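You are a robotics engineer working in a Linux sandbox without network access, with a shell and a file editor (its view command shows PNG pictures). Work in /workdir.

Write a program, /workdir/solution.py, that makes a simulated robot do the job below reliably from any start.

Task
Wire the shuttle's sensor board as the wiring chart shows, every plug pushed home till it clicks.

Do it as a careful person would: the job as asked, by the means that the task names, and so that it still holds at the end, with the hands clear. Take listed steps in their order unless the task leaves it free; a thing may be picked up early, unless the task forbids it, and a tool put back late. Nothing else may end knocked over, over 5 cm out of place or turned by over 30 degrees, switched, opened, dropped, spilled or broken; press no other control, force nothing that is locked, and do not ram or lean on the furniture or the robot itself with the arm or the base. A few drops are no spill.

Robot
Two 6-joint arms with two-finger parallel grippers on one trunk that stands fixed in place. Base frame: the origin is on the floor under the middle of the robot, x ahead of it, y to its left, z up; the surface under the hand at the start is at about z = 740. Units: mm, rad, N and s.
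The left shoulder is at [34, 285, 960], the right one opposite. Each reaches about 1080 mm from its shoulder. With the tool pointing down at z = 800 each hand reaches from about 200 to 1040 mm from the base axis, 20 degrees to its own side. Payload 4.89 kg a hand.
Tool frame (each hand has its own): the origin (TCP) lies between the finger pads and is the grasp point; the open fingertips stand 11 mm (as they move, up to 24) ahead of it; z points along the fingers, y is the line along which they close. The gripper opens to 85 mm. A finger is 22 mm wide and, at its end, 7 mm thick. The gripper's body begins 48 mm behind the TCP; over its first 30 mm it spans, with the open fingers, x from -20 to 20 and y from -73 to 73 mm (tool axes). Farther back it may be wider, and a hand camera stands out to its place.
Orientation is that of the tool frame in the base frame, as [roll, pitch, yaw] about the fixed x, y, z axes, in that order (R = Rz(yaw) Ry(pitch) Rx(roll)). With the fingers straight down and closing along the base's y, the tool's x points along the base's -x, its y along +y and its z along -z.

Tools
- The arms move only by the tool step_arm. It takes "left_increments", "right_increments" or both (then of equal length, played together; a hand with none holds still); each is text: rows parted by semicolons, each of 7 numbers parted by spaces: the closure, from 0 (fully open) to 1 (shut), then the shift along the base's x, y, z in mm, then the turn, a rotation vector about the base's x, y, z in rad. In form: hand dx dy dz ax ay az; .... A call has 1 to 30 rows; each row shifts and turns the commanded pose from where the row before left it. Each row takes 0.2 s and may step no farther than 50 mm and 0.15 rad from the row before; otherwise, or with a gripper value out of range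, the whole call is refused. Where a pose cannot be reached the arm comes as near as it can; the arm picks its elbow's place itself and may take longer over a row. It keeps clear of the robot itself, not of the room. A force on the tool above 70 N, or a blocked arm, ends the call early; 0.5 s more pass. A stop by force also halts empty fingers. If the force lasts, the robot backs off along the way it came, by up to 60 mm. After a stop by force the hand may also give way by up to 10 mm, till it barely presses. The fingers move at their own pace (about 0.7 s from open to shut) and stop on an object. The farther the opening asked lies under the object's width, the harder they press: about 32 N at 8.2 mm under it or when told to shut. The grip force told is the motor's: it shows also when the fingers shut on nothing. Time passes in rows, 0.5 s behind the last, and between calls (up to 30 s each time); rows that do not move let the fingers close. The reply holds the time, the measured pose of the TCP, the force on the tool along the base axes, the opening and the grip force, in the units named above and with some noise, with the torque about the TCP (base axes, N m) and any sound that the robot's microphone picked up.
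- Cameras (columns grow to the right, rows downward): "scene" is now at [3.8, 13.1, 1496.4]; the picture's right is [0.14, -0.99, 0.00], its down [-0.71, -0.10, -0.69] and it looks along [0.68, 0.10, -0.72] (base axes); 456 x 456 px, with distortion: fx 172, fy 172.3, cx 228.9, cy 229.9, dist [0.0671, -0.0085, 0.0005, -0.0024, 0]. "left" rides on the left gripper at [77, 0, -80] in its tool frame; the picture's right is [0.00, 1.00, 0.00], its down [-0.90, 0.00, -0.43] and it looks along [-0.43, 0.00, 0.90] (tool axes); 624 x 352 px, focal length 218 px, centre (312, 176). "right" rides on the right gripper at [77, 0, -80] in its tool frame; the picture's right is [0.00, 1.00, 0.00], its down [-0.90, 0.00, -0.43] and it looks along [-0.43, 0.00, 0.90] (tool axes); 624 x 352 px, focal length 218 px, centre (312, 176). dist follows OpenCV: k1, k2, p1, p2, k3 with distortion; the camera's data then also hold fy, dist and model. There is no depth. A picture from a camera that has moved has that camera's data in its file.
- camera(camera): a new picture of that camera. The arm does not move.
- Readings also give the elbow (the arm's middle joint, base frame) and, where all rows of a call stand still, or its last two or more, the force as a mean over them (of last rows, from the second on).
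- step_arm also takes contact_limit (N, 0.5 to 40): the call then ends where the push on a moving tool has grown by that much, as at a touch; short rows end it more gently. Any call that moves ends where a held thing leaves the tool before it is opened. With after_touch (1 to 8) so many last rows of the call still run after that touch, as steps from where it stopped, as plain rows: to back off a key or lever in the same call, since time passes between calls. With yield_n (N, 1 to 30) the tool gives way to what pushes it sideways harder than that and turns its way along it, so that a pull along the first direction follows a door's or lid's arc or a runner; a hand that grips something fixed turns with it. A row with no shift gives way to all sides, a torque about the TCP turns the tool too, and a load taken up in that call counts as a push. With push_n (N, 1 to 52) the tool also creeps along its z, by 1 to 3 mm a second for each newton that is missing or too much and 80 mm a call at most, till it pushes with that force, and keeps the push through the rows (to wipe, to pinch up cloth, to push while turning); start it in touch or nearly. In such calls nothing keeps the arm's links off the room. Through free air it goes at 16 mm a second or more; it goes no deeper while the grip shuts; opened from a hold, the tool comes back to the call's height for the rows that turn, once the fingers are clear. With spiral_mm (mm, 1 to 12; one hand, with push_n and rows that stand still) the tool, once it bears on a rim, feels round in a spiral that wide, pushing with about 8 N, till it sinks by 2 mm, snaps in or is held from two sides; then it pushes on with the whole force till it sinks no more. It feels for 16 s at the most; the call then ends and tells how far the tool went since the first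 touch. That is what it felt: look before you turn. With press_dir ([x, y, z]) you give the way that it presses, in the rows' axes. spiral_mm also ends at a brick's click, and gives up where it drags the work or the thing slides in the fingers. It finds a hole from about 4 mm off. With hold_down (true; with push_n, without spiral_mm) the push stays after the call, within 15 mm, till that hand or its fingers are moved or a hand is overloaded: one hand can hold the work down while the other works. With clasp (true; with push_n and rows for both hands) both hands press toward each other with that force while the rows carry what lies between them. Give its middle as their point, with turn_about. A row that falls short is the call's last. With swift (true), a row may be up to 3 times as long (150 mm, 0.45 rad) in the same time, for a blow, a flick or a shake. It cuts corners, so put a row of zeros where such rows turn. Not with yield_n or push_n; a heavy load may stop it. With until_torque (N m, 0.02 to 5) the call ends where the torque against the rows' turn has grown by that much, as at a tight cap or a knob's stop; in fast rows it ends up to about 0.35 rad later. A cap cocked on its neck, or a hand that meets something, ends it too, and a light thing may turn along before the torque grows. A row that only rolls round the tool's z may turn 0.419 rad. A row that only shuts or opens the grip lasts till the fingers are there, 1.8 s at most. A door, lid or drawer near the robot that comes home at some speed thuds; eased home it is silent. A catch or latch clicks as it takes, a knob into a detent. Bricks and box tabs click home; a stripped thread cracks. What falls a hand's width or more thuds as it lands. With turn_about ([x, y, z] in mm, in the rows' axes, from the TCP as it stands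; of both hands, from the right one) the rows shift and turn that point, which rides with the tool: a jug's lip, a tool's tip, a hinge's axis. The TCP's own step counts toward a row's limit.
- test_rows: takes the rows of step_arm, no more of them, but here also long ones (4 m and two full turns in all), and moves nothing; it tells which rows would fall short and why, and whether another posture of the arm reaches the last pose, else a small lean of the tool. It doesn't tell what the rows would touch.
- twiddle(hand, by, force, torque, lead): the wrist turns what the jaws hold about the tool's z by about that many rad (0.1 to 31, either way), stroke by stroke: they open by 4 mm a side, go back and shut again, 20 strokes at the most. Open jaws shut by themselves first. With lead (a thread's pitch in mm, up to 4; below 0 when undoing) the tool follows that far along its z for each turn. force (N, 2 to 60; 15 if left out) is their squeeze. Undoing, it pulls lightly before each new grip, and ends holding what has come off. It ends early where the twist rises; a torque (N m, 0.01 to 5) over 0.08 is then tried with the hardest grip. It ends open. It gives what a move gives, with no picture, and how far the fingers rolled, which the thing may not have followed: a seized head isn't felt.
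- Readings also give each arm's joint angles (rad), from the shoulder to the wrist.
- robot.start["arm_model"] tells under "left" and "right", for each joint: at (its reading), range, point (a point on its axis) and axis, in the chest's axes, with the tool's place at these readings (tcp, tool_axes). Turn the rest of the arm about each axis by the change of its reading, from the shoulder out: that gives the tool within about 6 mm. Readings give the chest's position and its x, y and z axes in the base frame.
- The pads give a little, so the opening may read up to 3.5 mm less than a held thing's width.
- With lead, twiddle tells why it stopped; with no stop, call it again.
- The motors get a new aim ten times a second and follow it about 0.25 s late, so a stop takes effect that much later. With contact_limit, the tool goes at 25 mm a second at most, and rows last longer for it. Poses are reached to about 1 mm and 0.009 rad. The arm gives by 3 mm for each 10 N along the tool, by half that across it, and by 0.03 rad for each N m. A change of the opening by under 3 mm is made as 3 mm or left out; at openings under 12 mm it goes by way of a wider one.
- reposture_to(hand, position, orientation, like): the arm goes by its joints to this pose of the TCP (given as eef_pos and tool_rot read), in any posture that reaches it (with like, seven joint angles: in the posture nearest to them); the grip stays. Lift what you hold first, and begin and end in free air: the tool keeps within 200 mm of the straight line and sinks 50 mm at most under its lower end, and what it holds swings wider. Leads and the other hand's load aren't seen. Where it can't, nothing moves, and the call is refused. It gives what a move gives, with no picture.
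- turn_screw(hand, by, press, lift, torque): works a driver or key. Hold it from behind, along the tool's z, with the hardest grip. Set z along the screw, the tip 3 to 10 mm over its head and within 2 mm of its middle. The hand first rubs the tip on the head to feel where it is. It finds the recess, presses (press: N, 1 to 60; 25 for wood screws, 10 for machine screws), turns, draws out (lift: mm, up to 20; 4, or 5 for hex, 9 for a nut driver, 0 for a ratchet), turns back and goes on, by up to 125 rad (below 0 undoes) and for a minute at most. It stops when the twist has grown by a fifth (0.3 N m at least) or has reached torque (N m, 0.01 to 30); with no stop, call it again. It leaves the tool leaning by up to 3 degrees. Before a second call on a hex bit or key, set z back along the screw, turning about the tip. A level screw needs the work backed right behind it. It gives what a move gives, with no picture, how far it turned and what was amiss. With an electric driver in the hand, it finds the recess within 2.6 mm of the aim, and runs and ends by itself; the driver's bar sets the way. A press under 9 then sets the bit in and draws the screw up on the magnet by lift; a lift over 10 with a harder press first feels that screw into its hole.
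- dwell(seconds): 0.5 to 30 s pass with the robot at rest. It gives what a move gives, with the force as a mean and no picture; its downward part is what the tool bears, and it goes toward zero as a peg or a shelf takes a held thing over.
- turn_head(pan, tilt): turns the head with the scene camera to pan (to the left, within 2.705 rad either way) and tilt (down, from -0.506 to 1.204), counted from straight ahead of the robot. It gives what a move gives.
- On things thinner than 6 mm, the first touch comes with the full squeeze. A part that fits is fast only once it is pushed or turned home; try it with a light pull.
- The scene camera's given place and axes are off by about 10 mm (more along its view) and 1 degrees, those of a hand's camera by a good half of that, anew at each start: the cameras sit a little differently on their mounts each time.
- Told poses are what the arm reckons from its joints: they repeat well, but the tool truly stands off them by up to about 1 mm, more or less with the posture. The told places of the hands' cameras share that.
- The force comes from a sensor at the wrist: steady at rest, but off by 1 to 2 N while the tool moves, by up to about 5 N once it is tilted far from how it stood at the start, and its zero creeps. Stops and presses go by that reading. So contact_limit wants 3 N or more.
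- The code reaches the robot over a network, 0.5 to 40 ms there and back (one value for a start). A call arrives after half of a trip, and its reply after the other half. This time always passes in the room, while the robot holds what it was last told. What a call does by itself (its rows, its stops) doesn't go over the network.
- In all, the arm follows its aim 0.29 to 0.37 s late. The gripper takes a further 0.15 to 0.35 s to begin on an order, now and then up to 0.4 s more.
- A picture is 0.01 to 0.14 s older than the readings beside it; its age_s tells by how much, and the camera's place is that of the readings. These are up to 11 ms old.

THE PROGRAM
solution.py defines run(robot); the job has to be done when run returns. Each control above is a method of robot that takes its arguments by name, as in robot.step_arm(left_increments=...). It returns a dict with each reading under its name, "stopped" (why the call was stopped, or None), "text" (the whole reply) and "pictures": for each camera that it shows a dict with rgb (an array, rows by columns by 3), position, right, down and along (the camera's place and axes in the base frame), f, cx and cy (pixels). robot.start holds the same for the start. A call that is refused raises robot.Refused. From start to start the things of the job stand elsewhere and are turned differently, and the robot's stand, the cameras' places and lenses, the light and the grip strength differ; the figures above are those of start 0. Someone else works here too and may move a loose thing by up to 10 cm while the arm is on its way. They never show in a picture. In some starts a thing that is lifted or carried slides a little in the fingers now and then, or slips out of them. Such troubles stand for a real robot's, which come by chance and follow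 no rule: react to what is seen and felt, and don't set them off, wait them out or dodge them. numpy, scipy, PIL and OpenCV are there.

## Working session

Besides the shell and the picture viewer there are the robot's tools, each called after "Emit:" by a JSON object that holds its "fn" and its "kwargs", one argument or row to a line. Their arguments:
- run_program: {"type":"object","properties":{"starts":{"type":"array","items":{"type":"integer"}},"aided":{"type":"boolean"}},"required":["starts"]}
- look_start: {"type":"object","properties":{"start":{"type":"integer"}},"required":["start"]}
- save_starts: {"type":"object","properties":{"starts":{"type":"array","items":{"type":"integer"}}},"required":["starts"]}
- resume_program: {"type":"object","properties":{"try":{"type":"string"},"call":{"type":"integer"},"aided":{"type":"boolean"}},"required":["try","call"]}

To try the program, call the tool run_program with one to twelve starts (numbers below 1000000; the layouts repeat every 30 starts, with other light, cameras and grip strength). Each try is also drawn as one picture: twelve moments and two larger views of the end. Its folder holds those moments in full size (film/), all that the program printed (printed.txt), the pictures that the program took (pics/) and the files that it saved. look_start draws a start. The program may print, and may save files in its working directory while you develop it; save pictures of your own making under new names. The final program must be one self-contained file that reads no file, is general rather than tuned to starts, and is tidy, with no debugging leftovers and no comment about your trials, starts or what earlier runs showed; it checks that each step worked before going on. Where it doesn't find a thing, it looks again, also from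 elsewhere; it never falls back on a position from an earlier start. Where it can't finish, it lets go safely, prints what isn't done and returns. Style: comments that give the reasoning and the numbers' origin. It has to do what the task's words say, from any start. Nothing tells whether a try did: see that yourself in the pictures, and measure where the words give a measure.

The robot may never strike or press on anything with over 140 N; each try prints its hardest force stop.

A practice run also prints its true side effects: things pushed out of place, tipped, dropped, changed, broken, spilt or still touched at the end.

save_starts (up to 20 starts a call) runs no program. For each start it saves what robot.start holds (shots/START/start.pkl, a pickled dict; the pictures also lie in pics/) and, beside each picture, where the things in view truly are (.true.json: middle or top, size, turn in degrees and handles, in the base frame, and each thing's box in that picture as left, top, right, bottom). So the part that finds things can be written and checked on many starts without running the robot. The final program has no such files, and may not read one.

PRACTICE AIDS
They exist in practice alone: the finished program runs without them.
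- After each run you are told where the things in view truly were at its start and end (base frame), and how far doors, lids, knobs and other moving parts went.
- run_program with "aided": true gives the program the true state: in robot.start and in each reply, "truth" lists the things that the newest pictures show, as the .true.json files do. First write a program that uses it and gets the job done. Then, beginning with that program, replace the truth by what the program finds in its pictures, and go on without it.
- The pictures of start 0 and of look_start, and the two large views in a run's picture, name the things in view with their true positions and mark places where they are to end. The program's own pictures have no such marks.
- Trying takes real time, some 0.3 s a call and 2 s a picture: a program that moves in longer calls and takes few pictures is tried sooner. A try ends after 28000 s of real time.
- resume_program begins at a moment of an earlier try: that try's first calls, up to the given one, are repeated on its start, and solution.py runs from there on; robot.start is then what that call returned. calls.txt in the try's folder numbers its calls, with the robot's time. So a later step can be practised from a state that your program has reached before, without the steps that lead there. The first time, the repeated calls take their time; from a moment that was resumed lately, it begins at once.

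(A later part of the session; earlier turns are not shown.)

```bash
cd /workdir && cat src/60_job.py | sed -n 400,800p
```

```text
    def before_socket(self, hold, u, v, lift=0.0):
        """The hand's pose with the held plug u mm before the socket at v, and lift mm higher than that."""
        return hold.at(Spot(u, v, 0.0)).pose(self.board, self.board.origin[2] - TABLE_Z - PLUG_RADIUS + lift)

    def push(self, arm, hold, v):
        """Pushes the held plug into its socket; whether it came up against something.

        The catch takes some 14 N; the arm's give lets the force grow gently beyond the seat.
        """
        arm.clicks = 0
        stopped = arm.move(self.before_socket(hold, SEATED - 11, v), stride=1.5, contact_limit=20)
        dbg('pushed', round(v), arm.clicks, arm.position - self.before_socket(hold, SEATED, v)[:3], arm.force, bool(stopped))
        return bool(stopped) or arm.force @ self.board.inward < -10

    def leave_socket(self, arm):
        set_openings({arm: SOCKET_OPENING})
        arm.shift(50 * UP - 10 * self.board.inward, stride=15)

    def seat(self, arm, hold, v):
        """Pushes the held plug from right before its socket till it clicks, feeling for the hole if need be."""
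        ready = arm.aim
        arm.trim()
        dbg_held(arm, self.board, v)
        self.push(arm, hold, v)
        if not arm.clicks and hold.fits(arm.width):
            arm.move(ready, stride=5)
            arm.wait(3, push_n=28, spiral_mm=6, press_dir=self.board.inward.tolist())
            arm.aim_as_measured()
            dbg('SPIRAL', v, arm.clicks, arm.position - ready[:3], arm.force)
        if not arm.clicks:
            arm.shift(-30 * self.board.inward, stride=10)
        return arm.clicks > 0

    def plug_in(self, lead, holds, sockets):
        """Plugs in the held plugs, the port's first. sockets tells the v for each arm.

        A plug that has to wait is carried along just over the table, so that the cord stays slack.
        """
        arm, *others = sorted(holds, key=lambda arm: sockets[arm] != lead.port)
        hold, v = holds[arm], sockets[arm]
        # It travels 30 mm higher than the sockets, so that it passes over the cords that leave them.
        ways = {arm: [hold.pose(self.board, SOCKET_HEIGHT + 22), self.before_socket(hold, 95, v, 30),
                      self.before_socket(hold, PLUG_TIP + 20, v), self.before_socket(hold, PLUG_TIP + 4, v)]}
        waiting = {other: holds[other].at(Spot(lead.lane[0].u, v + SIDEWAYS * lead.side, lead.side * np.pi / 2))
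                   for other in others}
        for other, there in waiting.items():
            ways[other] = [holds[other].pose(self.board, 4) - np.r_[10 * lead.side * self.board.left, 0, 0, 0],
                           *[there.pose(self.board, 4)] * 3]
        if (stopped := move(ways, stride=15)) or not self.seat(arm, hold, v):
            dbg('LOST', stopped, [arm.width for arm in holds])
            if not stopped:
                # Laid back where it was taken, it can be seen and gripped afresh.
                move({arm: way[1::-1] for arm, way in ways.items()}, stride=15, contact_limit=8)
            return self.set_down(holds)
        lead.plugged.add(v)
        lead.forget()
        self.leave_socket(arm)
        if waiting:
            arm.rest()
            self.plug_in(lead, waiting, sockets)

    def press_home(self, v):
        """Grips the plug in the socket at v again and pushes it; whether there is one and it is home."""
        hold = Hold(Spot(SEATED, v, 0.0), PLUG_RADIUS, SOCKET_OPENING, 6.0, tilt=GRIP_TILT)
        arm = self.arm_for(self.before_socket(hold, SEATED, v))
        # A plug that stands far out takes more than one stroke.
        for _ in range(3):
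            arm.opening = hold.opening
            hop({arm: self.before_socket(hold, SEATED + 2, v, 25)})
            arm.trim()
            if not arm.move(self.before_socket(hold, SEATED + 2, v), stride=4, contact_limit=5):
                set_openings({arm: 0.0})
            there = hold.fits(arm.width)
            home = there and (self.push(arm, hold, v) or arm.clicks > 0)
            dbg('press', round(v), there, home, arm.width, 'CLICK' * arm.clicks)
            self.leave_socket(arm)
            if home or not there:
                break
        return home

    # ------------------------------------------------------------ laying the leads out

    def plan_lanes(self):
        """Puts the leads in the order in which they are plugged in, and gives each its lane.

        A plug that travels over a cord under which its own cord passes would tangle with it. So the
        inner sensors come first, and each inner plug waits on its own side of its port.
        """
        _, right, left = self.edges
        room = {1: left, -1: -right}
        self.leads.sort(key=lambda lead: (room[lead.side], abs(lead.sensor)))
        for k, lead in enumerate(self.leads):
            group = [other for other in self.leads if other.side == lead.side]
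            # From just where the hand needn't lean to 100 mm off the front edge.
            behind = len(group) - 1 - group.index(lead)
            u = UPRIGHT_FROM + 23 + behind * min(90, (self.edges[0] - 98 - 95) / max(len(group) - 1, 1))
            vs = lead.side * np.arange(max(lead.side * lead.port - 20, 20), room[lead.side] - LEAD_LENGTH - 60, 5)
            # The inner plug must stay clear of the cords that will by then leave their sockets.
            taken = np.array([np.inf] + [v for other in self.leads[:k] for v in (other.port, other.sensor)])
            v = max(vs, key=lambda v: min(np.abs(taken - v).min(), 60) - 0.1 * abs(v))
            lead.lane = [Spot(u, v, np.pi / 2), Spot(u, v + lead.side * LEAD_LENGTH, np.pi / 2)][::-lead.side]
            lead.lane[1].yaw *= -1
        dbg('lanes', {lead.colour: lead.lane for lead in self.leads})

    @staticmethod
    def in_lane(table, lead):
        plugs = table.plugs[lead.colour]
        return lead.times_laid >= 3 or (len(plugs) == 2 and all(
            abs(plug.u - goal.u) < 30 and abs(plug.v - goal.v) < 15 for plug, goal in zip(plugs, lead.lane)))

    def blockers(self, table, lead):
        """The leads that lie in this one's lane, or where the fingers come down at its ends."""
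        return [other for other in self.leads if other is not lead
                and (table.touches(table.cords[other.colour], lead.lane[0], LEAD_LENGTH + PLUG_TIP, PLUG_TIP, 15)
                     or any(table.touches(table.cords[other.colour], end, 15, 15, 24) for end in lead.lane))]

    def spare_lane(self, table, lead, waiting):
        """Where a lead can lie for now, out of the way of the first one waiting, and how poor that place is."""
        front, right, left = self.edges
        us = np.arange(UPRIGHT_FROM + 3, front - 40, 6)
        us_left, us_right, vs = (x.ravel() for x in np.meshgrid(us, us, np.arange(right + 60, left - 60 - LEAD_LENGTH, 20)))
        near = np.abs(us_left - us_right) < 110
        u, v = np.array([us_left, us_right])[:, near], vs[near]
        v = np.array([v + np.sqrt(LEAD_LENGTH ** 2 - (u[0] - u[1]) ** 2), v])
        part = np.linspace(-0.06, 1.06, 57)[:, None]
        line = u[0] + part * (u[1] - u[0]), v[0] + part * (v[1] - v[0])
        taken = table.other_cords(lead.colour) | table.outlines(
            [plug for other in self.leads if other is not lead for plug in table.plugs[other.colour]])
        room = table.read(ndimage.distance_transform_edt(~taken), *line)
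        # Lying on another lead would trap it; the fingers want 22 mm at the plugs; the edge is a danger.
        cost = (np.interp(room.min(0), [3, 12, 35], [150, 20, 0])
                + np.interp(np.minimum(room[:6].min(0), room[-6:].min(0)), [14, 24, 45], [150, 15, 0])
                + np.interp(front - u.max(0), [40, 75, 100, 160], [140, 40, 10, 0]))
        for other in waiting:
            if other is not lead:
                within = (line[1] < other.lane[0].v + 50) & (line[1] > other.lane[1].v - 50)
                in_way = (within & (np.abs(line[0] - other.lane[0].u) < 42)).any(0)
                cost += in_way * (100 if other is waiting[0] else 12 if other.side == waiting[0].side else 3)
        yaws = np.arctan2(v[0] - v[1], u[1] - u[0])
        best = None, np.inf
        for k in np.argsort(cost):
            goals = [Spot(u[0, k], v[0, k], yaws[k]), Spot(u[1, k], v[1, k], yaws[k] + np.pi)]
            leans = [self.lean_needed(goal, [arm]) for arm, goal in zip(self.arms, goals)]
            if None not in leans and cost[k] + 60 * max(leans) < best[1]:
                best = goals, cost[k] + 60 * max(leans)
            if cost[k] > best[1]:
                break
        return best

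    def plan_lift(self, table, lead, waiting, within):
        """The cost of lifting a lead within so many mm of both ends, the arms' plans and its goals, or None."""
        holds = [self.end_hold(table, lead, end, [arm], within) for arm, end in zip(self.arms, table.ends(lead.colour))]
        if not all(holds) or holds[0].spot.distance(holds[1].spot) < HANDS_APART:
            return None
        goals, cost = self.spare_lane(table, lead, waiting) if self.blockers(table, lead) else (lead.lane, -30)
        if not goals:
            return None
        cost += sum(20 * (not hold.on_plug) + 10 * (not hold.firm) for hold in holds)
        for hold, goal in zip(holds, goals):
            # Turned the long way round, an end would put a loop in its cord.
            if abs(hold.spot.yaw - goal.yaw) > np.pi:
                hold.flip = np.pi
        return cost, {arm: (lead, hold) for arm, hold in zip(self.arms, holds)}, goals

    def lift(self, lead, way, plans, goals):
        """Lifts a lead by both ends and lays it straight between the goals."""
        if not (holds := self.take(plans)):
            return
        lead.lifted = True
        lead.times_laid += goals is lead.lane
        lead.forget()
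        # How much of the lead hangs beyond each hand. Along a cord that is less sure, so 10 mm are
        # added, and the hands never stretch it.
        at = [2.0 * np.hypot(way[0] - holds[arm].spot.u, way[1] - holds[arm].spot.v).argmin() for arm in self.arms]
        beyond = np.array([at[0], 2.0 * way.shape[1] - at[1]]) * [not holds[arm].on_plug for arm in self.arms]
        if beyond.any():
            beyond *= max(LEAD_LENGTH - (at[1] - at[0]) + 10, 0) / beyond.sum()
        goals = {arm: Spot(*goal.at(-back), goal.yaw) for arm, goal, back in zip(self.arms, goals, beyond)}
        # The sagging middle and a dangling plug have to pass over the other leads. The stiff cord holds
        # that plug some 45 mm out; the hands move to above it, so that it neither drags nor curls under.
        self.carry(holds, goals, max(80, beyond.max() + 40), sway=np.maximum(beyond - 45, 0) @ [1, -1])

    def lift_off(self, table, plans):
        """Moves a plug off a lead on which it rests near the front edge; False if neither plug does.

        The grip alone can set that lead rolling, so the other hand holds it and draws it straight.
        """
        for k, (arm, helper) in enumerate((self.arms, self.arms[::-1])):
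            lead, hold = plans[arm]
            for under in self.leads:
                if (under is not lead and hold.on_plug and hold.spot.u > self.edges[0] - 110
                        and table.rests_on(hold.spot, under.colour)
                        and (guard := self.end_hold(table, under, table.ends(under.colour)[1 - k], [helper], FAR_HOLD))
                        and guard.spot.distance(hold.spot) > HANDS_APART):
                    dbg('lift off', lead.colour, under.colour)
                    if holds := self.take({arm: (lead, hold), helper: (under, guard)}):
                        self.carry(holds, {arm: Spot(*self.free_spot(table, lead, hold.spot), arm.side * np.pi / 2),
                                           helper: Spot(guard.spot.u - 10, guard.spot.v + 50 * helper.side, guard.spot.yaw)}, 25)
                    return True
        return False

    def pull_apart(self, table, pair):
        """Draws two leads that are wound round each other off to opposite sides."""
        front, right, left = self.edges
        options = []
        for leads in (pair, pair[::-1]):
            ends = [table.ends(lead.colour)[k] for k, lead in enumerate(leads)]
            holds = [self.end_hold(table, lead, end, [arm], FAR_HOLD) for arm, lead, end in zip(self.arms, leads, ends)]
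            if all(holds):
                # The farther they already stand out on those sides, the less has to slide through.
                options.append((ends[0].v - ends[1].v, leads, ends, holds))
        if not options:
            return self.loosen(table, pair[0], min(table.ends(pair[0].colour), key=lambda end: end.u))
        _, leads, ends, holds = max(options, key=lambda option: option[0])
        dbg('pull apart', [lead.colour for lead in leads])
        if not (holds := self.take(dict(zip(self.arms, zip(leads, holds))))):
            return
        others = [table.cords[lead.colour] for lead in self.leads if lead not in leads]
        room = ndimage.distance_transform_edt(~np.any(others, axis=0))
        goals = {}
        for arm, end, v in zip(self.arms, ends, (left - 60, right + 60)):
            u = max(np.arange(UPRIGHT_FROM + 10, front - 70, 5), key=lambda u: np.minimum(
                table.read(room, np.linspace(end.u, u), np.linspace(end.v, v)), 30).mean() - 0.02 * abs(u - end.u))
            goals[arm] = Spot(u, v - arm.side * holds[arm].spot.distance(end), arm.side * np.pi / 2)
        self.carry(holds, goals, 25)

    def worse_end(self, table, lead):
        """The end of a lead that is about to fall off the table, or else the one that is harder to take."""
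        ends = table.ends(lead.colour)
        holds = [self.end_hold(table, lead, end, [arm], FAR_HOLD) for arm, end in zip(self.arms, ends)]
        left, right = ((self.from_edge(end) < 25, end.distance(hold.spot) if hold else np.inf)
                       for end, hold in zip(ends, holds))
        return ends[int(right > left)]

    def improve(self, table, ways, waiting):
        """Makes the next move towards the lanes; ways holds the trace of each lead."""
        # A lead that passes under another has 2 or more points of its way covered there.
        covers = {(upper, lower): covered for upper in ways for lower in ways if upper is not lower
                  and (covered := table.covered(lower.colour, upper.colour, ways[lower])) > 1.0}
        uppers = [upper for upper, _ in covers]
        margins = {lead: min(map(self.from_edge, table.ends(lead.colour)))
                   for lead in ways if all(lead is not lower for _, lower in covers)}
        falling = [lead for lead in margins if margins[lead] < 25]
        # A lead that lies near an edge from the start goes first if there is a fair place for it:
        # one that is laid down beside it could roll against it.
        exposed = [lead for lead in margins if margins[lead] < 80 and not lead.lifted and not any(
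            table.rests_on(plug, lead.colour) for other in ways if other is not lead for plug in table.plugs[other.colour])]
        due = uppers or self.blockers(table, waiting[0]) + [lead for lead in waiting if not self.blockers(table, lead)]
        movers = falling or [lead for lead in margins if lead in due]
        # The end of a lead that crosses another must not be dragged free, so there a far hold has to do.
        plans = {lead: plan for lead in movers + exposed * (not falling)
                 if (plan := self.plan_lift(table, lead, waiting, FAR_HOLD if lead in uppers + falling else NEAR_HOLD))}
        costs = ({lead: plan[0] for lead, plan in plans.items() if lead in exposed and plan[0] < 50}
                 or {lead: plan[0] for lead, plan in plans.items() if lead in movers})
        dbg('covers', {a.colour[0] + b.colour[0]: round(float(x), 1) for (a, b), x in covers.items()},
            'movers', {lead.colour + '!' * (lead in exposed) + '!!' * (lead in falling): round(float(plans[lead][0])) if lead in plans else None for lead in movers + exposed})
        if costs:
            lead = min(costs, key=costs.get)
            _, holds, goals = plans[lead]
            if not self.lift_off(table, holds):
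                self.lift(lead, ways[lead], holds, goals)
        elif movers:
            lead = min(movers, key=lambda lead: len(lead.failures))
            self.loosen(table, lead, self.worse_end(table, lead))
        else:
            self.pull_apart(table, max(covers, key=lambda pair: min(covers[pair], covers.get(pair[::-1], 0))))

    def lay_out(self):
        """Undoes all crossings, then brings the leads to their lanes, the last to be plugged in first."""
        table = self.whole_table()
        self.plan_lanes()
        for _ in range(6 * len(self.leads)):
            ways = {lead: table.trace(lead.colour) for lead in self.leads if table.cords[lead.colour].any()}
            waiting = [lead for lead in reversed(ways) if not self.in_lane(table, lead)]
            if not waiting:
                return
            self.improve(table, ways, waiting)
            table = self.whole_table()

    # ------------------------------------------------------------ plugging in

    def loose_end(self, table, lead):
        """The end of a lead that is next to be plugged in: its plug, or where its cord is last seen."""
        if lead.plugged:
            return table.free_end(lead.colour, Spot(PLATE_EDGE, *lead.plugged, 0.0))
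        return table.ends(lead.colour)[lead.side > 0]

    def connect_both(self, lead):
        """Plugs in a lead with a hand on each plug, if both can be had and each arm reaches its socket.

        That is the safer way: a free plug rolls like a wheel while the other one is turned to its socket.
        """
        table = Table(self.board, self.views_from_above({arm: end.v for arm, end in zip(self.arms, lead.lane)}), self.edges)
        dbg_table(table)
        sockets = dict(zip(self.arms, sorted((lead.port, lead.sensor), reverse=True)))
        plans = {}
        for arm, plug in zip(self.arms, table.plugs[lead.colour]):
            # More tilt lets an arm reach some 20 mm farther, at the cost of a shallower grip.
            for tilt in (GRIP_TILT, GRIP_TILT + 0.1):
                hold = self.plug_hold(table, lead, plug, [arm], tilt=tilt)
                if hold and hold.firm and not hold.flip and arm.reaches(self.before_socket(hold, SEATED, sockets[arm])) > 14:
                    plans.setdefault(arm, (lead, hold))
        dbg('both', lead.colour, len(plans), [hold.tilt for _, hold in plans.values()])
        if len(plans) == 2 and (holds := self.take(plans, firm=True)):
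            self.plug_in(lead, holds, sockets)

    def connect(self, lead, v):
        """Brings the plug for the socket at v to where one hand can take it, and plugs it in."""
        for _ in range(12):
            if v in lead.plugged:
                return
            expected = lead.port + SIDEWAYS * lead.side if v == lead.sensor else lead.lane[lead.side > 0].v
            table = self.table_near(expected)
            plugs = [plug for plug in table.plugs[lead.colour] if abs(plug.v - expected) < 200]
            if not plugs:
                table = self.whole_table()
                if not table.cords[lead.colour].any():
                    return
            end = plugs[0] if plugs else self.loose_end(table, lead)
            hold = self.plug_hold(table, lead, end, self.arms, tilt=GRIP_TILT)
            dbg('connect', lead.colour, round(v), end, hold)
            if not hold or not hold.firm or hold.flip:
                self.loosen(table, lead, end)
                continue
            arm = self.arm_for(hold.pose(self.board), self.before_socket(hold, SEATED, v))
            if holds := self.take({arm: (lead, hold)}, firm=True):
                self.plug_in(lead, holds, {arm: v})

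    def work(self):
        self.board, views = survey_board(self.arms)
        self.leads = [Lead(*row) for row in read_chart(self.arms, self.board, views)]
        self.lay_out()
        for _ in range(3):
            for lead in self.leads:
                if not lead.plugged:
                    self.connect_both(lead)
                self.connect(lead, lead.port)
                self.connect(lead, lead.sensor)
            # A brush against a cord can unlatch its plug, so each one is tried once more at the end.
            for v, lead in sorted(((v, lead) for lead in self.leads for v in lead.plugged), key=lambda pair: pair[0]):
                if not self.press_home(v):
                    lead.plugged.remove(v)
            if all(len(lead.plugged) == 2 for lead in self.leads):
                break

    def clear_hands(self):
        """Sets down whatever is still held, and takes the hands away."""
        for arm in self.arms:
            arm.aim_as_measured()
            if not arm.opening:
                self.set_down({arm: Hold(Spot(0.0, 0.0, 0.0), PLUG_RADIUS, SOCKET_OPENING, 0.0)})
            arm.rest()

    def report(self):
        undone = [f"the {lead.colour} lead is not in its {what}" for lead in self.leads
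                  for what, v in (("port", lead.port), ("sensor", lead.sensor)) if v not in lead.plugged]
        if not self.leads:
            undone = ["no lead is plugged in"]
        print("Not done: " + "; ".join(undone) + "." if undone else "Done: all plugs are home.")


def run(robot):
    job = Wiring(robot)
    try:
        job.work()
    except (Unfinished, robot.Refused) as reason:
        print("Stopped:", reason)
    finally:
        job.report()
        job.clear_hands()
```

```bash
cd /workdir && cat src/10_geom.py src/20_arm.py
```

```text
import copy

import cv2
import numpy as np
from scipy import ndimage, optimize, sparse
from scipy.sparse import csgraph
from scipy.spatial.transform import Rotation

UP = np.array([0.0, 0.0, 1.0])
SIDE = {"left": 1, "right": -1}

# The robot, from its description.
TABLE_Z = 740.0
CAMERA_AT = np.array([77.0, 0.0, -80.0])    # in the tool frame
CAMERA_LEAN = 0.4448                        # from the tool's z towards its -x
FULL_OPENING = 85.0
PAD_HALF_WIDTH = 11.0
PAD_THICKNESS = 7.0


# ---------------------------------------------------------------- geometry

def turn(vector):
    return Rotation.from_rotvec(vector).as_matrix()


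def heading(yaw):
    return np.array([np.cos(yaw), np.sin(yaw), 0.0])


def wrap(angle):
    return (angle + np.pi) % (2 * np.pi) - np.pi


FINGERS_DOWN = np.diag([-1.0, 1.0, -1.0])


def tool_axes(yaw, tilt, roll):
    """Fingers down, their tips swung by tilt towards yaw (away from the camera) and by roll to its left."""
    return Rotation.from_euler("ZYX", [yaw, -tilt, roll]).as_matrix() @ FINGERS_DOWN


def finger_reach(opening):
    """How far the fingertips stand ahead of the TCP: 11 mm open, 24 shut, on a circle between."""
    return 24.3 - 13.3 * (max(opening - 12.0, 0.0) / 73.0) ** 2


class View:
    """A hand camera's picture, with the camera's place corrected for its mount."""

    def __init__(self, picture, opening, mount):
        self.rgb = np.ascontiguousarray(picture["rgb"])
        self.f = picture["f"]
        # The told centre counts from the picture's corner, arrays count from the first pixel's middle.
        self.centre = np.array([picture["cx"], picture["cy"]]) - 0.5
        self.told_origin = np.array(picture["position"], float)
        self.told_axes = Rotation.from_matrix(
            np.array([picture["right"], picture["down"], picture["along"]]).T).as_matrix()
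        s, c = np.sin(CAMERA_LEAN), np.cos(CAMERA_LEAN)
        self.tool = self.told_axes @ np.array([[0, 1, 0], [-c, 0, -s], [-s, 0, c]])
        self.tcp = self.told_origin - self.tool @ CAMERA_AT
        self.opening = opening
        self.set_mount(mount)

    def set_mount(self, mount):
        """mount: the camera's true shift (mm) and turn (rad), in its own axes."""
        self.origin = self.told_origin + self.told_axes @ mount[:3]
        self.axes = self.told_axes @ turn(mount[3:])

    def project(self, points):
        local = (np.asarray(points) - self.origin) @ self.axes
        return self.centre + self.f * local[..., :2] / np.maximum(local[..., 2:], 1.0)

    def rays(self, pixels):
        flat = (np.asarray(pixels, float) - self.centre) / self.f
        return flat @ self.axes[:, :2].T + self.axes[:, 2]

    def sample(self, points, image=None):
        """The picture (or an image of its size) at a grid of points in space."""
        at = self.project(points).astype(np.float32)
        if image is None:
            return cv2.remap(self.rgb, at, None, cv2.INTER_CUBIC, borderMode=cv2.BORDER_REPLICATE)
        return cv2.remap(image, at, None, cv2.INTER_NEAREST)

    def cover(self, mask, points, margin):
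        """Clears the pixels of mask that the convex hull of points hides."""
        hull = cv2.convexHull(np.clip(self.project(points), -5000, 5000).astype(np.int32))
        cv2.fillConvexPoly(mask, hull, 0)
        cv2.polylines(mask, [hull], True, 0, 2 * margin)

    def unhidden(self, margin=4):
        """1 where the picture shows the room rather than the hand's own fingers."""
        mask = np.zeros(self.rgb.shape[:2], np.uint8)
        mask[2:-2, 2:-2] = 1
        half, tip = self.opening / 2, finger_reach(self.opening)
        # Sections through a finger: (z, half its depth, inner y, outer y).
        sections = [(tip, 11, half, half + 8), (tip - 18, 11, half, half + 12),
                    (tip - 38, 13, half, half + 14), (tip - 50, 20, half - 3, half + 26),
                    (-62, 20, 0, 75)]
        for side in (1, -1):
            for pair in zip(sections, sections[1:]):
                corners = [[sx * x, side * y, z] for z, x, *ys in pair for y in ys for sx in (1, -1)]
                self.cover(mask, self.tcp + np.array(corners) @ self.tool.T, margin)
        return mask



# ---------------------------------------------------------------- the arms

TRAVEL_Z = 880.0            # the fingertips clear the sensors' tops, 100 mm over the table


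def raised(pose):
    return np.r_[pose[:2], max(pose[2], TRAVEL_Z), pose[3:]]


def play(rows, **options):
    """Plays each arm's rows of shift and turn together; returns why they were stopped, or None."""
    texts = {f"{arm.name}_increments": ";".join(
        " ".join(f"{x:.5f}" for x in (1 - arm.opening / FULL_OPENING, *row)) for row in own)
        for arm, own in rows.items()}
    reply = next(iter(rows)).robot.step_arm(**texts, **options)
    for arm in rows:
        arm.reply = reply
        arm.clicks += (reply.get("heard") or "").count("snap")
    return reply["stopped"]


def move(ways, stride=40.0, **options):
    """Takes each arm through its poses in rows of stride mm; returns why it was stopped, or None.

    The angles change as numbers, so the wrist never takes the way round through its stop.
    """
    steps, last = [], np.array([arm.aim for arm in ways])
    for poses in zip(*ways.values()):
        change = np.array(poses, float) - last
        # Rows turn at a pace that matches their stride, up to 0.12 rad (0.15 is allowed).
        count = int(np.ceil(max(np.linalg.norm(change[:, :3], axis=1).max() / stride,
                                np.linalg.norm(change[:, 3:], axis=1).max() / min(0.12, stride / 150), 1)))
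        steps += [last + change * (i + 1) / count for i in range(count)]
        last = steps[-1]
    for first in range(0, len(steps), 30):
        rows = {arm: [arm.row_to(step[k]) for step in steps[first:first + 30]] for k, arm in enumerate(ways)}
        stopped = play(rows, **options)
        # A row that cannot be reached ends the call without a stop. A hard push gives 8 mm at most.
        if stopped or any(np.linalg.norm(arm.aim[:3] - arm.position) > 12 for arm in ways):
            for arm in ways:
                arm.aim_as_measured()
            return stopped or "fell short"
    return None


def hop(goals):
    """Takes each arm to its pose by way of a height at which nothing stands; False if it didn't get there."""
    for _ in range(2):
        if not move({arm: [raised(arm.aim), raised(pose), pose] for arm, pose in goals.items()}):
            return True
        # Drawn up and in towards its shoulder, a hand has more room and more reach.
        for arm in goals:
            arm.shift(15 * UP - 40 * heading(np.arctan2(arm.aim[1] - arm.side * 420, arm.aim[0])))
    return False


class Arm:
    """One arm. Its aim is a pose of six numbers: the TCP's x, y, z, then yaw, tilt and roll."""

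    def __init__(self, robot, name):
        self.robot, self.name, self.side = robot, name, SIDE[name]
        self.reply = robot.start
        self.opening = FULL_OPENING
        self.mount = np.zeros(6)
        self.clicks = 0
        self.aim = np.zeros(6)
        self.aim_as_measured()

    def read(self, what):
        return np.array(self.reply[f"{self.name}_{what}"], float)

    @property
    def position(self):
        return self.read("eef_pos")

    @property
    def axes(self):
        return Rotation.from_euler("xyz", self.read("tool_rot")).as_matrix()

    @property
    def width(self):
        return float(self.read("width"))

    @property
    def force(self):
        return self.read("contact_force")

    def spare_reach(self, pose):
        """By how many mm the upper arm and forearm, 817 mm together, are longer than a pose needs.

        By the arm's model they swing in an upright plane through the shoulder. The wrist lies 242 mm
        behind the TCP, 134 mm inward of that plane and, square to the tool, 100 mm beyond the forearm.
        """
        along = tool_axes(*pose[3:])[:, 2]
        wrist = pose[:3] - 242 * along - [60, self.side * 420, 960]
        outward = heading(np.arctan2(wrist[1], wrist[0]) + self.side * np.arcsin(134 / np.hypot(*wrist[:2])))
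        link = np.array([-along[2], along @ outward])
        return 817 - np.linalg.norm([wrist @ outward, wrist[2]] - 100 * link / np.linalg.norm(link))

    def reaches(self, pose):
        """The spare reach at a pose or on the way to it from above, whichever is less."""
        return min(self.spare_reach(pose), self.spare_reach(raised(pose)))

    def aim_as_measured(self):
        yaw, pitch, roll = Rotation.from_matrix(self.axes @ FINGERS_DOWN).as_euler("ZYX")
        self.aim = np.r_[self.position, self.aim[3] + wrap(yaw - self.aim[3]), -pitch, roll]

    def row_to(self, pose):
        """The row from the aim to a pose, which becomes the aim."""
        twist = Rotation.from_matrix(tool_axes(*pose[3:]) @ tool_axes(*self.aim[3:]).T).as_rotvec()
        row, self.aim = np.r_[pose[:3] - self.aim[:3], twist], pose
        return row

    def wait(self, rows=1, **options):
        return play({self: np.zeros((rows, 6))}, **options)

    def move(self, *poses, **options):
        return move({self: poses}, **options)

    def shift(self, by, **options):
        return self.move(self.aim + np.r_[by, 0, 0, 0], **options)

    def trim(self):
        """Takes out what the arm stands off its aim in free air (a stop leaves up to 2 mm)."""
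        for _ in range(2):
            error = self.aim[:3] - self.position
            twist = Rotation.from_matrix(tool_axes(*self.aim[3:]) @ self.axes.T).as_rotvec()
            # Less than the one is as near as the arm gets; more than the other, and it is held back.
            misses = np.array([np.linalg.norm(error), np.linalg.norm(twist)])
            if (misses < [0.9, 0.012]).all() or (misses > [14, 0.14]).any():
                return
            play({self: [np.r_[error, twist]]})

    def look(self):
        # The picture may be 0.14 s older than the camera's told place, so let the arm come to rest.
        self.wait()
        return View(self.robot.camera(camera=self.name)["pictures"][self.name], self.width, self.mount)

    def rest(self):
        """Up and out to the side, clear of the other arm and of its camera's view."""
        home = np.array([560.0, self.side * 520.0, 1060.0, 0.0, 0.0, 0.0])
        if np.abs(self.aim - home).max() > 1:
            hop({self: home})
```

```bash
cd /workdir && cat src/40_table.py; grep -n "map 12" runs/027_start51/log.txt | cut -c1-400; awk '$0 ~ /73[5-9]\./' runs/027_start51/calls.txt | cut -c1-150; cat summ.sh maps.py
```

```text
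# ---------------------------------------------------------------- the leads on the table

# Hue (rad, red = 0) and depth of each lead's colour, measured relative to the grey table.
HUES = {"red": (0.03, 0.80), "yellow": (0.90, 1.10), "green": (2.24, 0.50), "blue": (-2.40, 0.65)}
COLOURS = (*HUES, "white")

# A plug, measured in close pictures, along its axis from the middle of its coloured body.
PLUG_RADIUS, CORD_RADIUS = 8.0, 2.25
PLUG_TIP, PLUG_COLLAR, PLUG_BODY, PLUG_TAIL = 35.0, 24.0, 12.0, -24.0
LEAD_LENGTH = 515.0         # between the two bodies, as a lead lies after a pull
PLATE_EDGE = 31.0           # u of the edge of the board's base plate
PLATE_OVERHANG = 68.0       # of the plate beyond the outermost sockets
PLATE_HEIGHT = 8.0


def chroma(rgb):
    """Colour as a complex number: its angle is the hue, its size the distance from grey."""
    return rgb @ np.exp(2j * np.pi * np.arange(3) / 3)


def colour_shares(rgb):
    """For each coloured lead, how much (0 to 1) of each white-balanced pixel it fills.

    A hue between two leads' hues is shared between them, as where their cords cross.
    """
    tint = chroma(rgb)
    knots = [hue + edge for hue, _ in HUES.values() for edge in (-0.2, 0.2)]
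    return {colour: np.clip(np.abs(tint) / depth, 0, 1)
            * np.interp(np.angle(tint), knots, np.repeat([other == colour for other in HUES], 2), period=2 * np.pi)
            for colour, (_, depth) in HUES.items()}


def plug_outline(a):
    """The radius of a plug and its cord at a mm along it."""
    return np.interp(a, [PLUG_TAIL, -PLUG_BODY - 1, -PLUG_BODY, PLUG_COLLAR, PLUG_COLLAR + 1, PLUG_TIP, PLUG_TIP + 1],
                     [CORD_RADIUS, 5.5, PLUG_RADIUS, PLUG_RADIUS, 4.0, 4.0, -2.0])


class Spot:
    """A place on the table (u, v) with a direction (yaw from the board's inward direction)."""

    def __init__(self, u, v, yaw, score=0.0):
        self.u, self.v, self.yaw, self.score = u, v, wrap(yaw), score

    def at(self, along, across=0.0):
        """The (u, v) of points given along the direction and to the left of it."""
        s, c = np.sin(self.yaw), np.cos(self.yaw)
        return self.u - c * along + s * across, self.v + s * along + c * across

    def turned(self, by):
        return Spot(self.u, self.v, self.yaw + by)

    def distance(self, other):
        return np.hypot(self.u - other.u, self.v - other.v)


class Table:
    """The table from above at a cell a mm, pieced from views: where each colour lies, and the plugs."""

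    U, V = np.mgrid[-130:340, -800:800].astype(float)

    def __init__(self, board, views, edges=None):
        """edges: the u of the table's front edge and the v of its right and left ends, once known."""
        self.plate = ((self.U < PLATE_EDGE + 4) & (self.V < board.sensors[0] + PLATE_OVERHANG)
                      & (self.V > board.sensors[-1] - PLATE_OVERHANG))
        ground = ~self.plate
        if edges is not None:
            ground &= (self.U < edges[0] + 5) & (self.V > edges[1]) & (self.V < edges[2])
        self.shares = {colour: np.zeros(self.U.shape, np.float32) for colour in COLOURS}
        self.bare = np.zeros(self.U.shape, bool)
        # Seen from any side, a round plug is centred on where its axis lies.
        grid = board.point(self.U, self.V, TABLE_Z + PLUG_RADIUS)
        nearest = np.full(self.U.shape, np.inf)
        for view in views:
            # Beyond 55 degrees from the vertical a plug's outline is smeared too far.
            distance = np.linalg.norm(grid - view.origin, axis=2)
            seen = ((view.sample(grid, view.unhidden()) > 0)
                    & (distance < 1.75 * (view.origin[2] - TABLE_Z)))
            if (seen & ground).sum() < 1000:
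                continue
            shares, bare = self.classify(view.sample(grid), seen & ground)
            better = seen & (distance < nearest)
            nearest[better], self.bare[better] = distance[better], bare[better]
            for colour in COLOURS:
                self.shares[colour][better] = (shares[colour] * ground)[better]
        self.seen = np.isfinite(nearest)
        self.plugs, self.cords = {}, {}
        for colour in COLOURS:
            self.plugs[colour] = self.find_plugs(colour)
            if colour != "white":
                # Their shining metal is not part of the white lead, which comes last.
                self.shares["white"][self.outlines(self.plugs[colour], 4)] = 0
            # Specks and glints are smaller than 30 mm of cord.
            pieces, _ = ndimage.label(self.shares[colour] > 0.33)
            self.cords[colour] = (pieces > 0) & (np.bincount(pieces.ravel())[pieces] > 150)

    @staticmethod
    def classify(rgb, ground):
        """Each colour's share of each cell, and where the table's top is, in one view from above."""
        rgb = cv2.GaussianBlur(rgb.astype(np.float32), (0, 0), 0.8)
        # The floor is far darker than the table, which fills most of the rest.
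        light = rgb[ground].mean(1)
        grey = np.median(rgb[ground][light > 0.65 * np.percentile(light, 85)], axis=0)
        rgb /= grey
        level, tinted = rgb.min(2), np.abs(chroma(rgb)) > 0.2
        plain = ground & (level > 0.5) & ~tinted
        # The hand shades the table unevenly, so white is judged against a median over 45 mm,
        # with the coloured leads and their shadows painted over.
        weight = ndimage.binary_erosion(plain, iterations=4).astype(np.float32)
        smooth = (cv2.blur(level * weight, (61, 61)) + 0.01) / (cv2.blur(weight, (61, 61)) + 0.01)
        background = cv2.medianBlur(np.clip(100 * np.where(weight > 0, level, smooth), 1, 255).astype(np.uint8), 45) / 100
        # White is some 35 % brighter than the table, unless the picture's range ends before that.
        contrast = np.clip(255 / grey.max() - background, 0.12, 0.35 * background)
        shares = colour_shares(rgb)
        shares["white"] = np.clip(1.2 * (level - background) / contrast - 0.2, 0, 1)
        return shares, plain

    def read(self, layer, u, v):
        cells = np.broadcast_arrays(u - self.U[0, 0], v - self.V[0, 0])
        return ndimage.map_coordinates(layer, cells, output=np.float32, order=1, prefilter=False)

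    def find_plugs(self, colour):
        """The best two matches of a plug's coloured outline, from left to right."""
        share = self.shares[colour]
        a, b = (x.ravel() for x in np.mgrid[-44:46:1.5, -13.5:14:1.5])
        outline = np.clip(0.5 + (plug_outline(a) - np.abs(b)) / 3, 0, 1)
        metal = np.clip(0.5 + (a - PLUG_BODY) / 3, 0, 1)
        # Metal has no colour, but it may shine as bright as white does.
        keep = (outline * metal < 0.1) | (colour != "white")
        a, b, pattern = a[keep], b[keep], (outline * (1 - metal))[keep]
        pattern = (pattern - pattern.mean()) / np.linalg.norm(pattern - pattern.mean())

        def mismatch(x):
            values = self.read(share, *Spot(*x).at(a, b))
            return -(values @ pattern) / (np.linalg.norm(values - values.mean()) + 1.0)

        def refine(start):
            simplex = start + np.vstack([np.zeros(3), np.diag([2, 2, 0.1])])
            fit = optimize.minimize(mismatch, start, method="Nelder-Mead",
                                    options={"initial_simplex": simplex, "xatol": 0.02})
            return Spot(*fit.x, score=-fit.fun)

        def cord_behind(spot):
            """A shining pin looks much like a white tail, but only the tail has a cord behind it."""
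            return self.read(share, *spot.at(*np.mgrid[-70:-44:2, -12:13])).max(1).mean()

        blobs, found = cv2.blur(share, (13, 13)), []
        for _ in range(5):
            cell = np.unravel_index(blobs.argmax(), blobs.shape)
            if blobs[cell] < 0.4:
                break
            blob = Spot(self.U[cell], self.V[cell], 0.0)
            blobs[np.hypot(self.U - blob.u, self.V - blob.v) < 22] = 0
            rough = min((np.r_[Spot(blob.u, blob.v, yaw).at(along), yaw]
                         for yaw in np.arange(-np.pi, np.pi, 0.2) for along in (-10, -3, 4)), key=mismatch)
            found.append(max((refine(rough), refine(rough + [0, 0, np.pi])),
                             key=lambda spot: spot.score + 0.3 * cord_behind(spot)))
        plugs = []
        for spot in sorted(found, key=lambda spot: -spot.score):
            whole = self.read(self.seen, *spot.at(np.array([PLUG_TAIL, 0, PLUG_COLLAR]))).all()
            if spot.score > 0.75 and whole and all(spot.distance(plug) > 25 for plug in plugs):
                plugs.append(spot)
        return sorted(plugs[:2], key=lambda spot: -spot.v)

    def outlines(self, plugs, margin=0):
        """The cells that these plugs cover."""
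        mask = np.zeros(self.U.shape, np.uint8)
        a = np.array([PLUG_TAIL, -PLUG_BODY, PLUG_COLLAR, PLUG_TIP + margin])
        b = np.array([CORD_RADIUS, PLUG_RADIUS, PLUG_RADIUS, 4.0]) + margin
        for plug in plugs:
            u, v = plug.at(np.r_[a, a[::-1]], np.r_[b, -b[::-1]])
            cv2.fillConvexPoly(mask, np.c_[v - self.V[0, 0], u - self.U[0, 0]].round().astype(np.int32), 1)
        return mask > 0

    def other_plugs(self, plug):
        return self.outlines([other for plugs in self.plugs.values() for other in plugs if other is not plug])

    def other_cords(self, colour):
        return np.any([self.cords[other] for other in COLOURS if other != colour], axis=0)

    def touches(self, layer, spot, back, ahead, half_width):
        """Whether more than a few stray cells of layer lie in a rectangle round the spot."""
        return self.read(layer, *spot.at(*np.mgrid[-back:ahead + 1, -half_width:half_width + 1])).sum() > 6

    def rests_on(self, plug, colour):
        """Whether a plug lies on, or within 4 mm of, the lead of another colour."""
        return self.touches(self.cords[colour], plug, 6 - PLUG_TAIL, PLUG_TIP + 3, PLUG_RADIUS + 4)

    def cord_spots(self, colour):
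        """Spots along the middle of a lead's cord, about 5 mm apart; each may point either way."""
        share = cv2.GaussianBlur(self.shares[colour], (0, 0), 2.0)
        slope = cv2.Sobel(share, -1, 0, 1) + 1j * cv2.Sobel(share, -1, 1, 0)
        # A cord's two edges slope opposite ways, so they add up when their angle is doubled.
        across = ndimage.gaussian_filter(slope ** 2, 5)
        straight = np.abs(across) > 0.8 * ndimage.gaussian_filter(np.abs(slope) ** 2, 5)
        middle = (share > 0.25) & (share > 0.93 * ndimage.maximum_filter(share, 5))
        cells = np.argwhere(middle & straight & self.cords[colour] & ~self.outlines(self.plugs[colour], 14))
        _, picks = np.unique(cells // 6, axis=0, return_index=True)
        return [Spot(self.U[i, j], self.V[i, j], np.pi / 2 - np.angle(across[i, j]) / 2) for i, j in cells[picks]]

    def comes_off_plate(self, colour, spot):
        """Whether a cord runs from this spot onto the base plate within 35 mm, and no plug shows there."""
        u, v = spot.at(np.arange(-35, 36))
        k = np.abs(u - PLATE_EDGE - 6).argmin()
        return (abs(u[k] - PLATE_EDGE - 6) < 1 and self.read(self.plate, u - 5, v)[k] > 0
                and self.touches(self.cords[colour], Spot(u[k], v[k], spot.yaw), 4, 4, 7)
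                and all(plug.distance(spot) > 150 for plug in self.plugs[colour]))

    def free_end(self, colour, start):
        """The end of a lead away from a spot on it: its plug, or where its cord is last seen."""
        if plugs := [plug for plug in self.plugs[colour] if plug.distance(start) > 30]:
            return plugs[0]
        u, v = self.U[self.cords[colour]], self.V[self.cords[colour]]
        far = np.hypot(u - start.u, v - start.v).argmax()
        return Spot(u[far], v[far], np.arctan2(v[far] - start.v, start.u - u[far]))

    def ends(self, colour):
        """A lead's two ends from left to right."""
        first = self.free_end(colour, Spot(0.0, self.V.min(), 0.0))
        ends = first, self.free_end(colour, first)
        if not first.score:
            ends = self.free_end(colour, ends[1]), ends[1]
        return sorted(ends, key=lambda end: -end.v)

    def trace(self, colour):
        """The u and v along a lead, left end first, 2 mm apart: the cheapest way over its colour."""
        cost = 1 / (0.03 + cv2.blur(self.shares[colour], (3, 3))[::2, ::2] ** 2)
        index = np.arange(cost.size).reshape(cost.shape)
        here, graph = index[:-1, 1:-1].ravel(), 0
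        for down, right in ((0, 1), (1, -1), (1, 0), (1, 1)):
            there = here + down * cost.shape[1] + right
            price = (cost.flat[here] + cost.flat[there]) * np.hypot(down, right)
            graph = graph + sparse.csr_array((price, (here, there)), shape=(cost.size, cost.size))
        first, last = (np.hypot(self.U - end.u, self.V - end.v)[::2, ::2].argmin() for end in self.ends(colour))
        _, previous = csgraph.dijkstra(graph, directed=False, indices=last, return_predecessors=True)
        way = [first]
        while way[-1] != last:
            way.append(previous[way[-1]])
        u, v = (ndimage.gaussian_filter1d(grid[::2, ::2].flat[way], 2, mode="nearest") for grid in (self.U, self.V))
        length = np.r_[0, np.cumsum(np.hypot(np.diff(u), np.diff(v)))]
        return np.array([np.interp(np.arange(0, length[-1] + 1, 2), length, x) for x in (u, v)])

    def covered(self, colour, other, way):
        """On how many points of a lead's way the other colour shows instead of its own."""
        return np.clip(self.read(self.shares[other] * self.cords[other], *way)
                       - self.read(self.shares[colour], *way), 0, 1).sum()

    def edges(self):
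        """The u of the table's front edge and the v of its right and left ends."""
        rows = self.bare[:, np.abs(self.V[0]) < 400].mean(1) > 0.3
        columns = self.bare[(self.U[:, 0] > 80) & (self.U[:, 0] < 240)].mean(0) > 0.4
        runs, _ = ndimage.label(ndimage.binary_closing(columns, iterations=25))
        along = self.V[0, runs == np.bincount(runs[columns]).argmax()]
        return self.U[rows, 0].max(), along.min(), along.max()
476:# v101 map 12 {'r': [(67,-126,1.43), (73,-643,-1.39)], 'y': [(224,193,0.10)], 'g': [(203,-61,1.56), (204,-573,-1.54)], 'b': [(90,535,1.60), (91,22,-1.54)], 'w': [(140,-63,1.47), (143,-581,-1.60)]}
382 735.0 s step_arm
383 735.8 s step_arm
384 735.9 s camera
385 736.8 s step_arm
386 736.8 s camera
#!/bin/bash
# summ.sh RUN : short summary of each try in a run
for d in runs/$1_start*; do echo -n "== ${d#*_start} lifts $(grep -c 'carried' $d/log.txt): "; grep -E '^# v[0-9]+ (lift off|connect|loosen|sweep|GRIP|LOST|SPIRAL|HEARD|pull|haul|FINAL|press.*(CLICK|False))' $d/log.txt | sed -E 's/^# v[0-9]+ //; s/connect (.)[a-z]* -?[0-9]+ \((-?[0-9]+),(-?[0-9]+)[^)]*\).*/\1\2/; s/loosen (.)[a-z]* .*/L\1/; s/(SPIRAL) .*/\1/; s/pull apart.*/PA/; s/GRIP FAILED.*/GF/; s/haul in.*/HAUL/' | tr '\n' ' '; echo; done
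import sys,glob,cv2,numpy as np
d=sys.argv[1];d=d if '/' in d else sorted(glob.glob(f'runs/*_start{d}'))[-1]
fs=sorted(glob.glob(d+'/m*.jpg'),key=lambda f:int(f.split('/m')[-1][:-4]))
if len(sys.argv)>2: fs=[fs[int(i)] for a in sys.argv[2:] for i in (range(*map(int,a.split(':'))) if ':' in a else [a]) if int(i)<len(fs)]
ims=[cv2.resize(cv2.imread(f),None,fx=.64,fy=.64,interpolation=cv2.INTER_AREA) for f in fs]
while len(ims)%2: ims.append(ims[0]*0)
cv2.imwrite('view/a.png',np.vstack([np.hstack(ims[i:i+2]) for i in range(0,len(ims),2)]))
```

Emit:
{"fn": "resume_program", "kwargs": {
  "try": "027_start51",
  "call": 386,
  "aided": true
}}

```text
start 51: the program ran to its end; ended at 873 s after 66 calls; force stops 0; side effects: none; picture: runs/034_start51/film.png
truly, at the start (base frame, mm): blue lead middle [655.0, -37.0, 743.0]; blue plug middle [621.0, 223.0, 748.0], turned -175.0 degrees; blue plug middle [689.0, -298.0, 748.0], turned 10.0 degrees; yellow lead middle [820.0, -25.0, 743.0]; yellow plug middle [844.0, 237.0, 748.0], turned 173.0 degrees; yellow plug middle [799.0, -287.0, 748.0], turned -2.0 degrees; green lead middle [781.0, 153.0, 743.0]; green plug middle [763.0, 415.0, 748.0], turned -178.0 degrees; green plug middle [800.0, -109.0, 748.0], turned 7.0 degrees; white lead middle [700.0, 46.0, 744.0]; white plug middle [645.0, 300.0, 748.0], turned -179.0 degrees; white plug middle [745.0, -212.0, 748.0], turned 10.0 degrees; red lead middle [694.0, 92.0, 743.0]; red plug middle [695.0, 353.0, 748.0], turned 180.0 degrees; red plug middle [677.0, -168.0, 748.0], turned 1.0 degrees
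truly, at the end (base frame, mm): blue lead middle [796.0, 369.0, 743.0]; blue plug middle [799.0, 632.0, 748.0], turned -179.0 degrees; blue plug middle [799.0, 105.0, 748.0], turned 2.0 degrees; yellow lead middle [582.0, 631.0, 507.0]; yellow plug middle [590.0, 636.0, 770.0], turned -166.0 degrees; green lead middle [683.0, -225.0, 743.0]; green plug middle [687.0, 36.0, 748.0], turned 177.0 degrees; green plug middle [686.0, -487.0, 748.0], turned 4.0 degrees; white lead middle [745.0, -231.0, 743.0]; white plug middle [753.0, 32.0, 748.0], turned 171.0 degrees; white plug middle [746.0, -495.0, 748.0], turned 33.0 degrees; red lead middle [804.0, -294.0, 743.0]; red plug middle [822.0, -31.0, 748.0], turned 103.0 degrees; red plug middle [817.0, -555.0, 748.0], turned 82.0 degrees
```

Emit:
{"fn": "resume_program", "kwargs": {
  "try": "027_start55",
  "call": 260,
  "aided": true
}}

```text
start 55: the program ran to its end; ended at 595 s after 58 calls; force stops 0; side effects: none; picture: runs/035_start55/film.png
truly, at the start (base frame, mm): blue lead middle [671.0, -120.0, 743.0]; blue plug middle [621.0, 138.0, 748.0], turned -171.0 degrees; blue plug middle [722.0, -377.0, 748.0], turned 16.0 degrees; yellow lead middle [833.0, -19.0, 743.0]; yellow plug middle [848.0, 244.0, 748.0], turned 175.0 degrees; yellow plug middle [821.0, -281.0, 748.0], turned 0.0 degrees; green lead middle [797.0, 58.0, 743.0]; green plug middle [800.0, 320.0, 748.0], turned 177.0 degrees; green plug middle [796.0, -206.0, 748.0], turned 2.0 degrees; white lead middle [766.0, -31.0, 743.0]; white plug middle [760.0, 232.0, 748.0], turned 179.0 degrees; white plug middle [773.0, -293.0, 748.0], turned 4.0 degrees; red lead middle [678.0, 66.0, 744.0]; red plug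 middle [676.0, 329.0, 748.0], turned 178.0 degrees; red plug middle [638.0, -191.0, 748.0], turned -26.0 degrees
truly, at the end (base frame, mm): blue lead middle [691.0, 366.0, 743.0]; blue plug middle [702.0, 627.0, 748.0], turned 174.0 degrees; blue plug middle [687.0, 104.0, 748.0], turned 4.0 degrees; yellow lead middle [833.0, -19.0, 743.0]; yellow plug middle [848.0, 244.0, 748.0], turned 175.0 degrees; yellow plug middle [821.0, -281.0, 748.0], turned 0.0 degrees; green lead middle [722.0, 348.0, 743.0]; green plug middle [706.0, 85.0, 748.0], turned -55.0 degrees; green plug middle [736.0, 611.0, 748.0], turned 179.0 degrees; white lead middle [742.0, -280.0, 743.0]; white plug middle [743.0, -16.0, 748.0], turned 177.0 degrees; white plug middle [746.0, -544.0, 748.0], turned -1.0 degrees; red lead middle [794.0, -353.0, 743.0]; red plug middle [792.0, -90.0, 748.0], turned 172.0 degrees; red plug middle [800.0, -616.0, 748.0], turned 0.0 degrees
```

```bash
cd /workdir && grep '^#' runs/034_start51/log.txt | cut -c1-330; echo; grep '^#' runs/035_start55/log.txt | cut -c1-330; python3 - <<'E'
import cv2,numpy as np
ims=[cv2.resize(cv2.imread(f),None,fx=.64,fy=.64,interpolation=cv2.INTER_AREA) for f in ['runs/034_start51/m00.jpg','runs/034_start51/m01.jpg','runs/035_start55/m00.jpg','runs/035_start55/m01.jpg']]
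cv2.imwrite('view/a.png',np.vstack([np.hstack(ims[i:i+2]) for i in range(0,len(ims),2)]))
E
```

```text
# v-1 lanes {'yellow': [(185,575,1.57), (185,60,-1.57)], 'blue': [(95,535,1.57), (95,20,-1.57)], 'green': [(205,-60,1.57), (205,-575,-1.57)], 'white': [(150,-60,1.57), (150,-575,-1.57)], 'red': [(95,-135,1.57), (95,-650,-1.57)]}
# v7 map 0 {'r': [(56,-131,1.41), (66,-655,-1.41)], 'y': [(228,205,0.22)], 'g': [(199,-67,1.58), (201,-581,-1.56)], 'b': [(88,540,1.57), (80,17,-1.57)], 'w': [(134,-70,1.48), (138,-590,-1.63)]}
# v7 ends [(228,205,0.22), (307,181,-2.84)]
# v8 take yellow plug(228,205,0.22)/d7.0r0.00 -> plug(224,205,0.27)/d7.0r0.00
# v8 reach [310, 348, 406, 458, 462, 426, 387, 360, 352] [214, 230, 261, 297, 308, 283, 244, 208, 190]
# v8 u1None [ 0.3 -0.5  0.7] [(np.float64(308.0), np.float64(188.0), 474.0), (np.float64(252.0), np.float64(197.0), 986.0)]
# v8 u2None [ 1.  -1.1  0.1] [(np.float64(346.0), np.float64(177.0), 728.0), (np.float64(314.0), np.float64(179.0), 1248.0)]
# v8 u3None [ 1.1 -1.2  0.1] [(np.float64(370.0), np.float64(170.0), 836.0), (np.float64(340.0), np.float64(171.0), 1355.0)]
# v8 overNone [ 0.  -1.1  0.4] [(np.float64(202.0), np.float64(3.0), 835.0), (np.float64(170.0), np.float64(1.0), 1355.0)]
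# v8 d1None [ 0.7 -1.   1.2] [(np.float64(210.0), np.float64(67.0), 759.0), (np.float64(168.0), np.float64(137.0), 1248.0)]
# v8 d2None [-0.6  0.2  1.4] [(np.float64(170.0), np.float64(1.0), 748.0), (np.float64(162.0), np.float64(437.0), 984.0)]
# v8 d3None [-0.4 -0.4  0.1] [(np.float64(348.0), np.float64(501.0), 449.0), (np.float64(160.0), np.float64(576.0), 754.0)]
# v16 map 1 {'r': [(56,-131,1.41), (66,-655,-1.41)], 'y': [], 'g': [(199,-67,1.58), (201,-581,-1.56)], 'b': [(89,540,1.58), (80,17,-1.56)], 'w': [(130,-70,1.46), (138,-590,-1.61)]}

# v-1 lanes {'yellow': [(185,575,1.57), (185,60,-1.57)], 'blue': [(95,535,1.57), (95,20,-1.57)], 'green': [(205,-60,1.57), (205,-575,-1.57)], 'white': [(150,-60,1.57), (150,-575,-1.57)], 'red': [(95,-135,1.57), (95,-650,-1.57)]}
# v7 map 0 {'r': [(90,-135,1.45), (83,-652,-1.59)], 'y': [(61,-314,-1.60)], 'g': [(88,73,-1.53)], 'b': [(185,586,1.50), (198,73,-1.53)], 'w': [(140,-60,1.54), (137,-576,-1.61)]}
# v7 ends [(-59,396,1.14), (88,73,-1.53)]
# v8 take green plug(88,73,-1.53)/d7.0r0.00 -> plug(93,60,-1.54)/d7.0r0.00
# v9 take green plug(93,60,-1.54)/d7.0r0.00 -> plug(93,61,-1.54)/d7.0r0.00
# v9 reach [122, 137, 162, 197, 205, 175, 136, 98, 77] [220, 231, 250, 273, 275, 243, 200, 160, 140]
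# v9 u1None [-0.2  1.5  0.5] [(np.float64(54.0), np.float64(152.0), 980.0)]
# v9 u2None [-0.7  1.7 -0.3] [(np.float64(-32.0), np.float64(342.0), 1242.0)]
# v9 u3None [-0.8  1.6 -1.2] [(np.float64(-70.0), np.float64(428.0), 1350.0)]
# v9 overNone [-0.3  2.3 -0.5] [(np.float64(168.0), np.float64(-2.0), 827.0), (np.float64(132.0), np.float64(-0.0), 1349.0)]
# v9 d1None [-1.3  0.8 -0.7] [(np.float64(170.0), np.float64(31.0), 770.0), (np.float64(138.0), np.float64(137.0), 1242.0)]
# v9 d2None [-1.  -0.6 -2. ] [(np.float64(174.0), np.float64(22.0), 748.0), (np.float64(146.0), np.float64(435.0), 979.0)]
# v9 d3None [-0.2 -0.1 -0.6] [(np.float64(184.0), np.float64(45.0), 748.0), (np.float64(150.0), np.float64(571.0), 752.0)]
# v13 map 1 {'r': [(90,-134,1.45), (83,-651,-1.59)], 'y': [(40,208,1.66), (62,-313,-1.60)], 'g': [(150,577,1.50), (179,53,-1.60)], 'b': [(185,594,1.50), (199,73,-1.54)], 'w': [(139,-58,1.54), (137,-577,-1.61)]}
```

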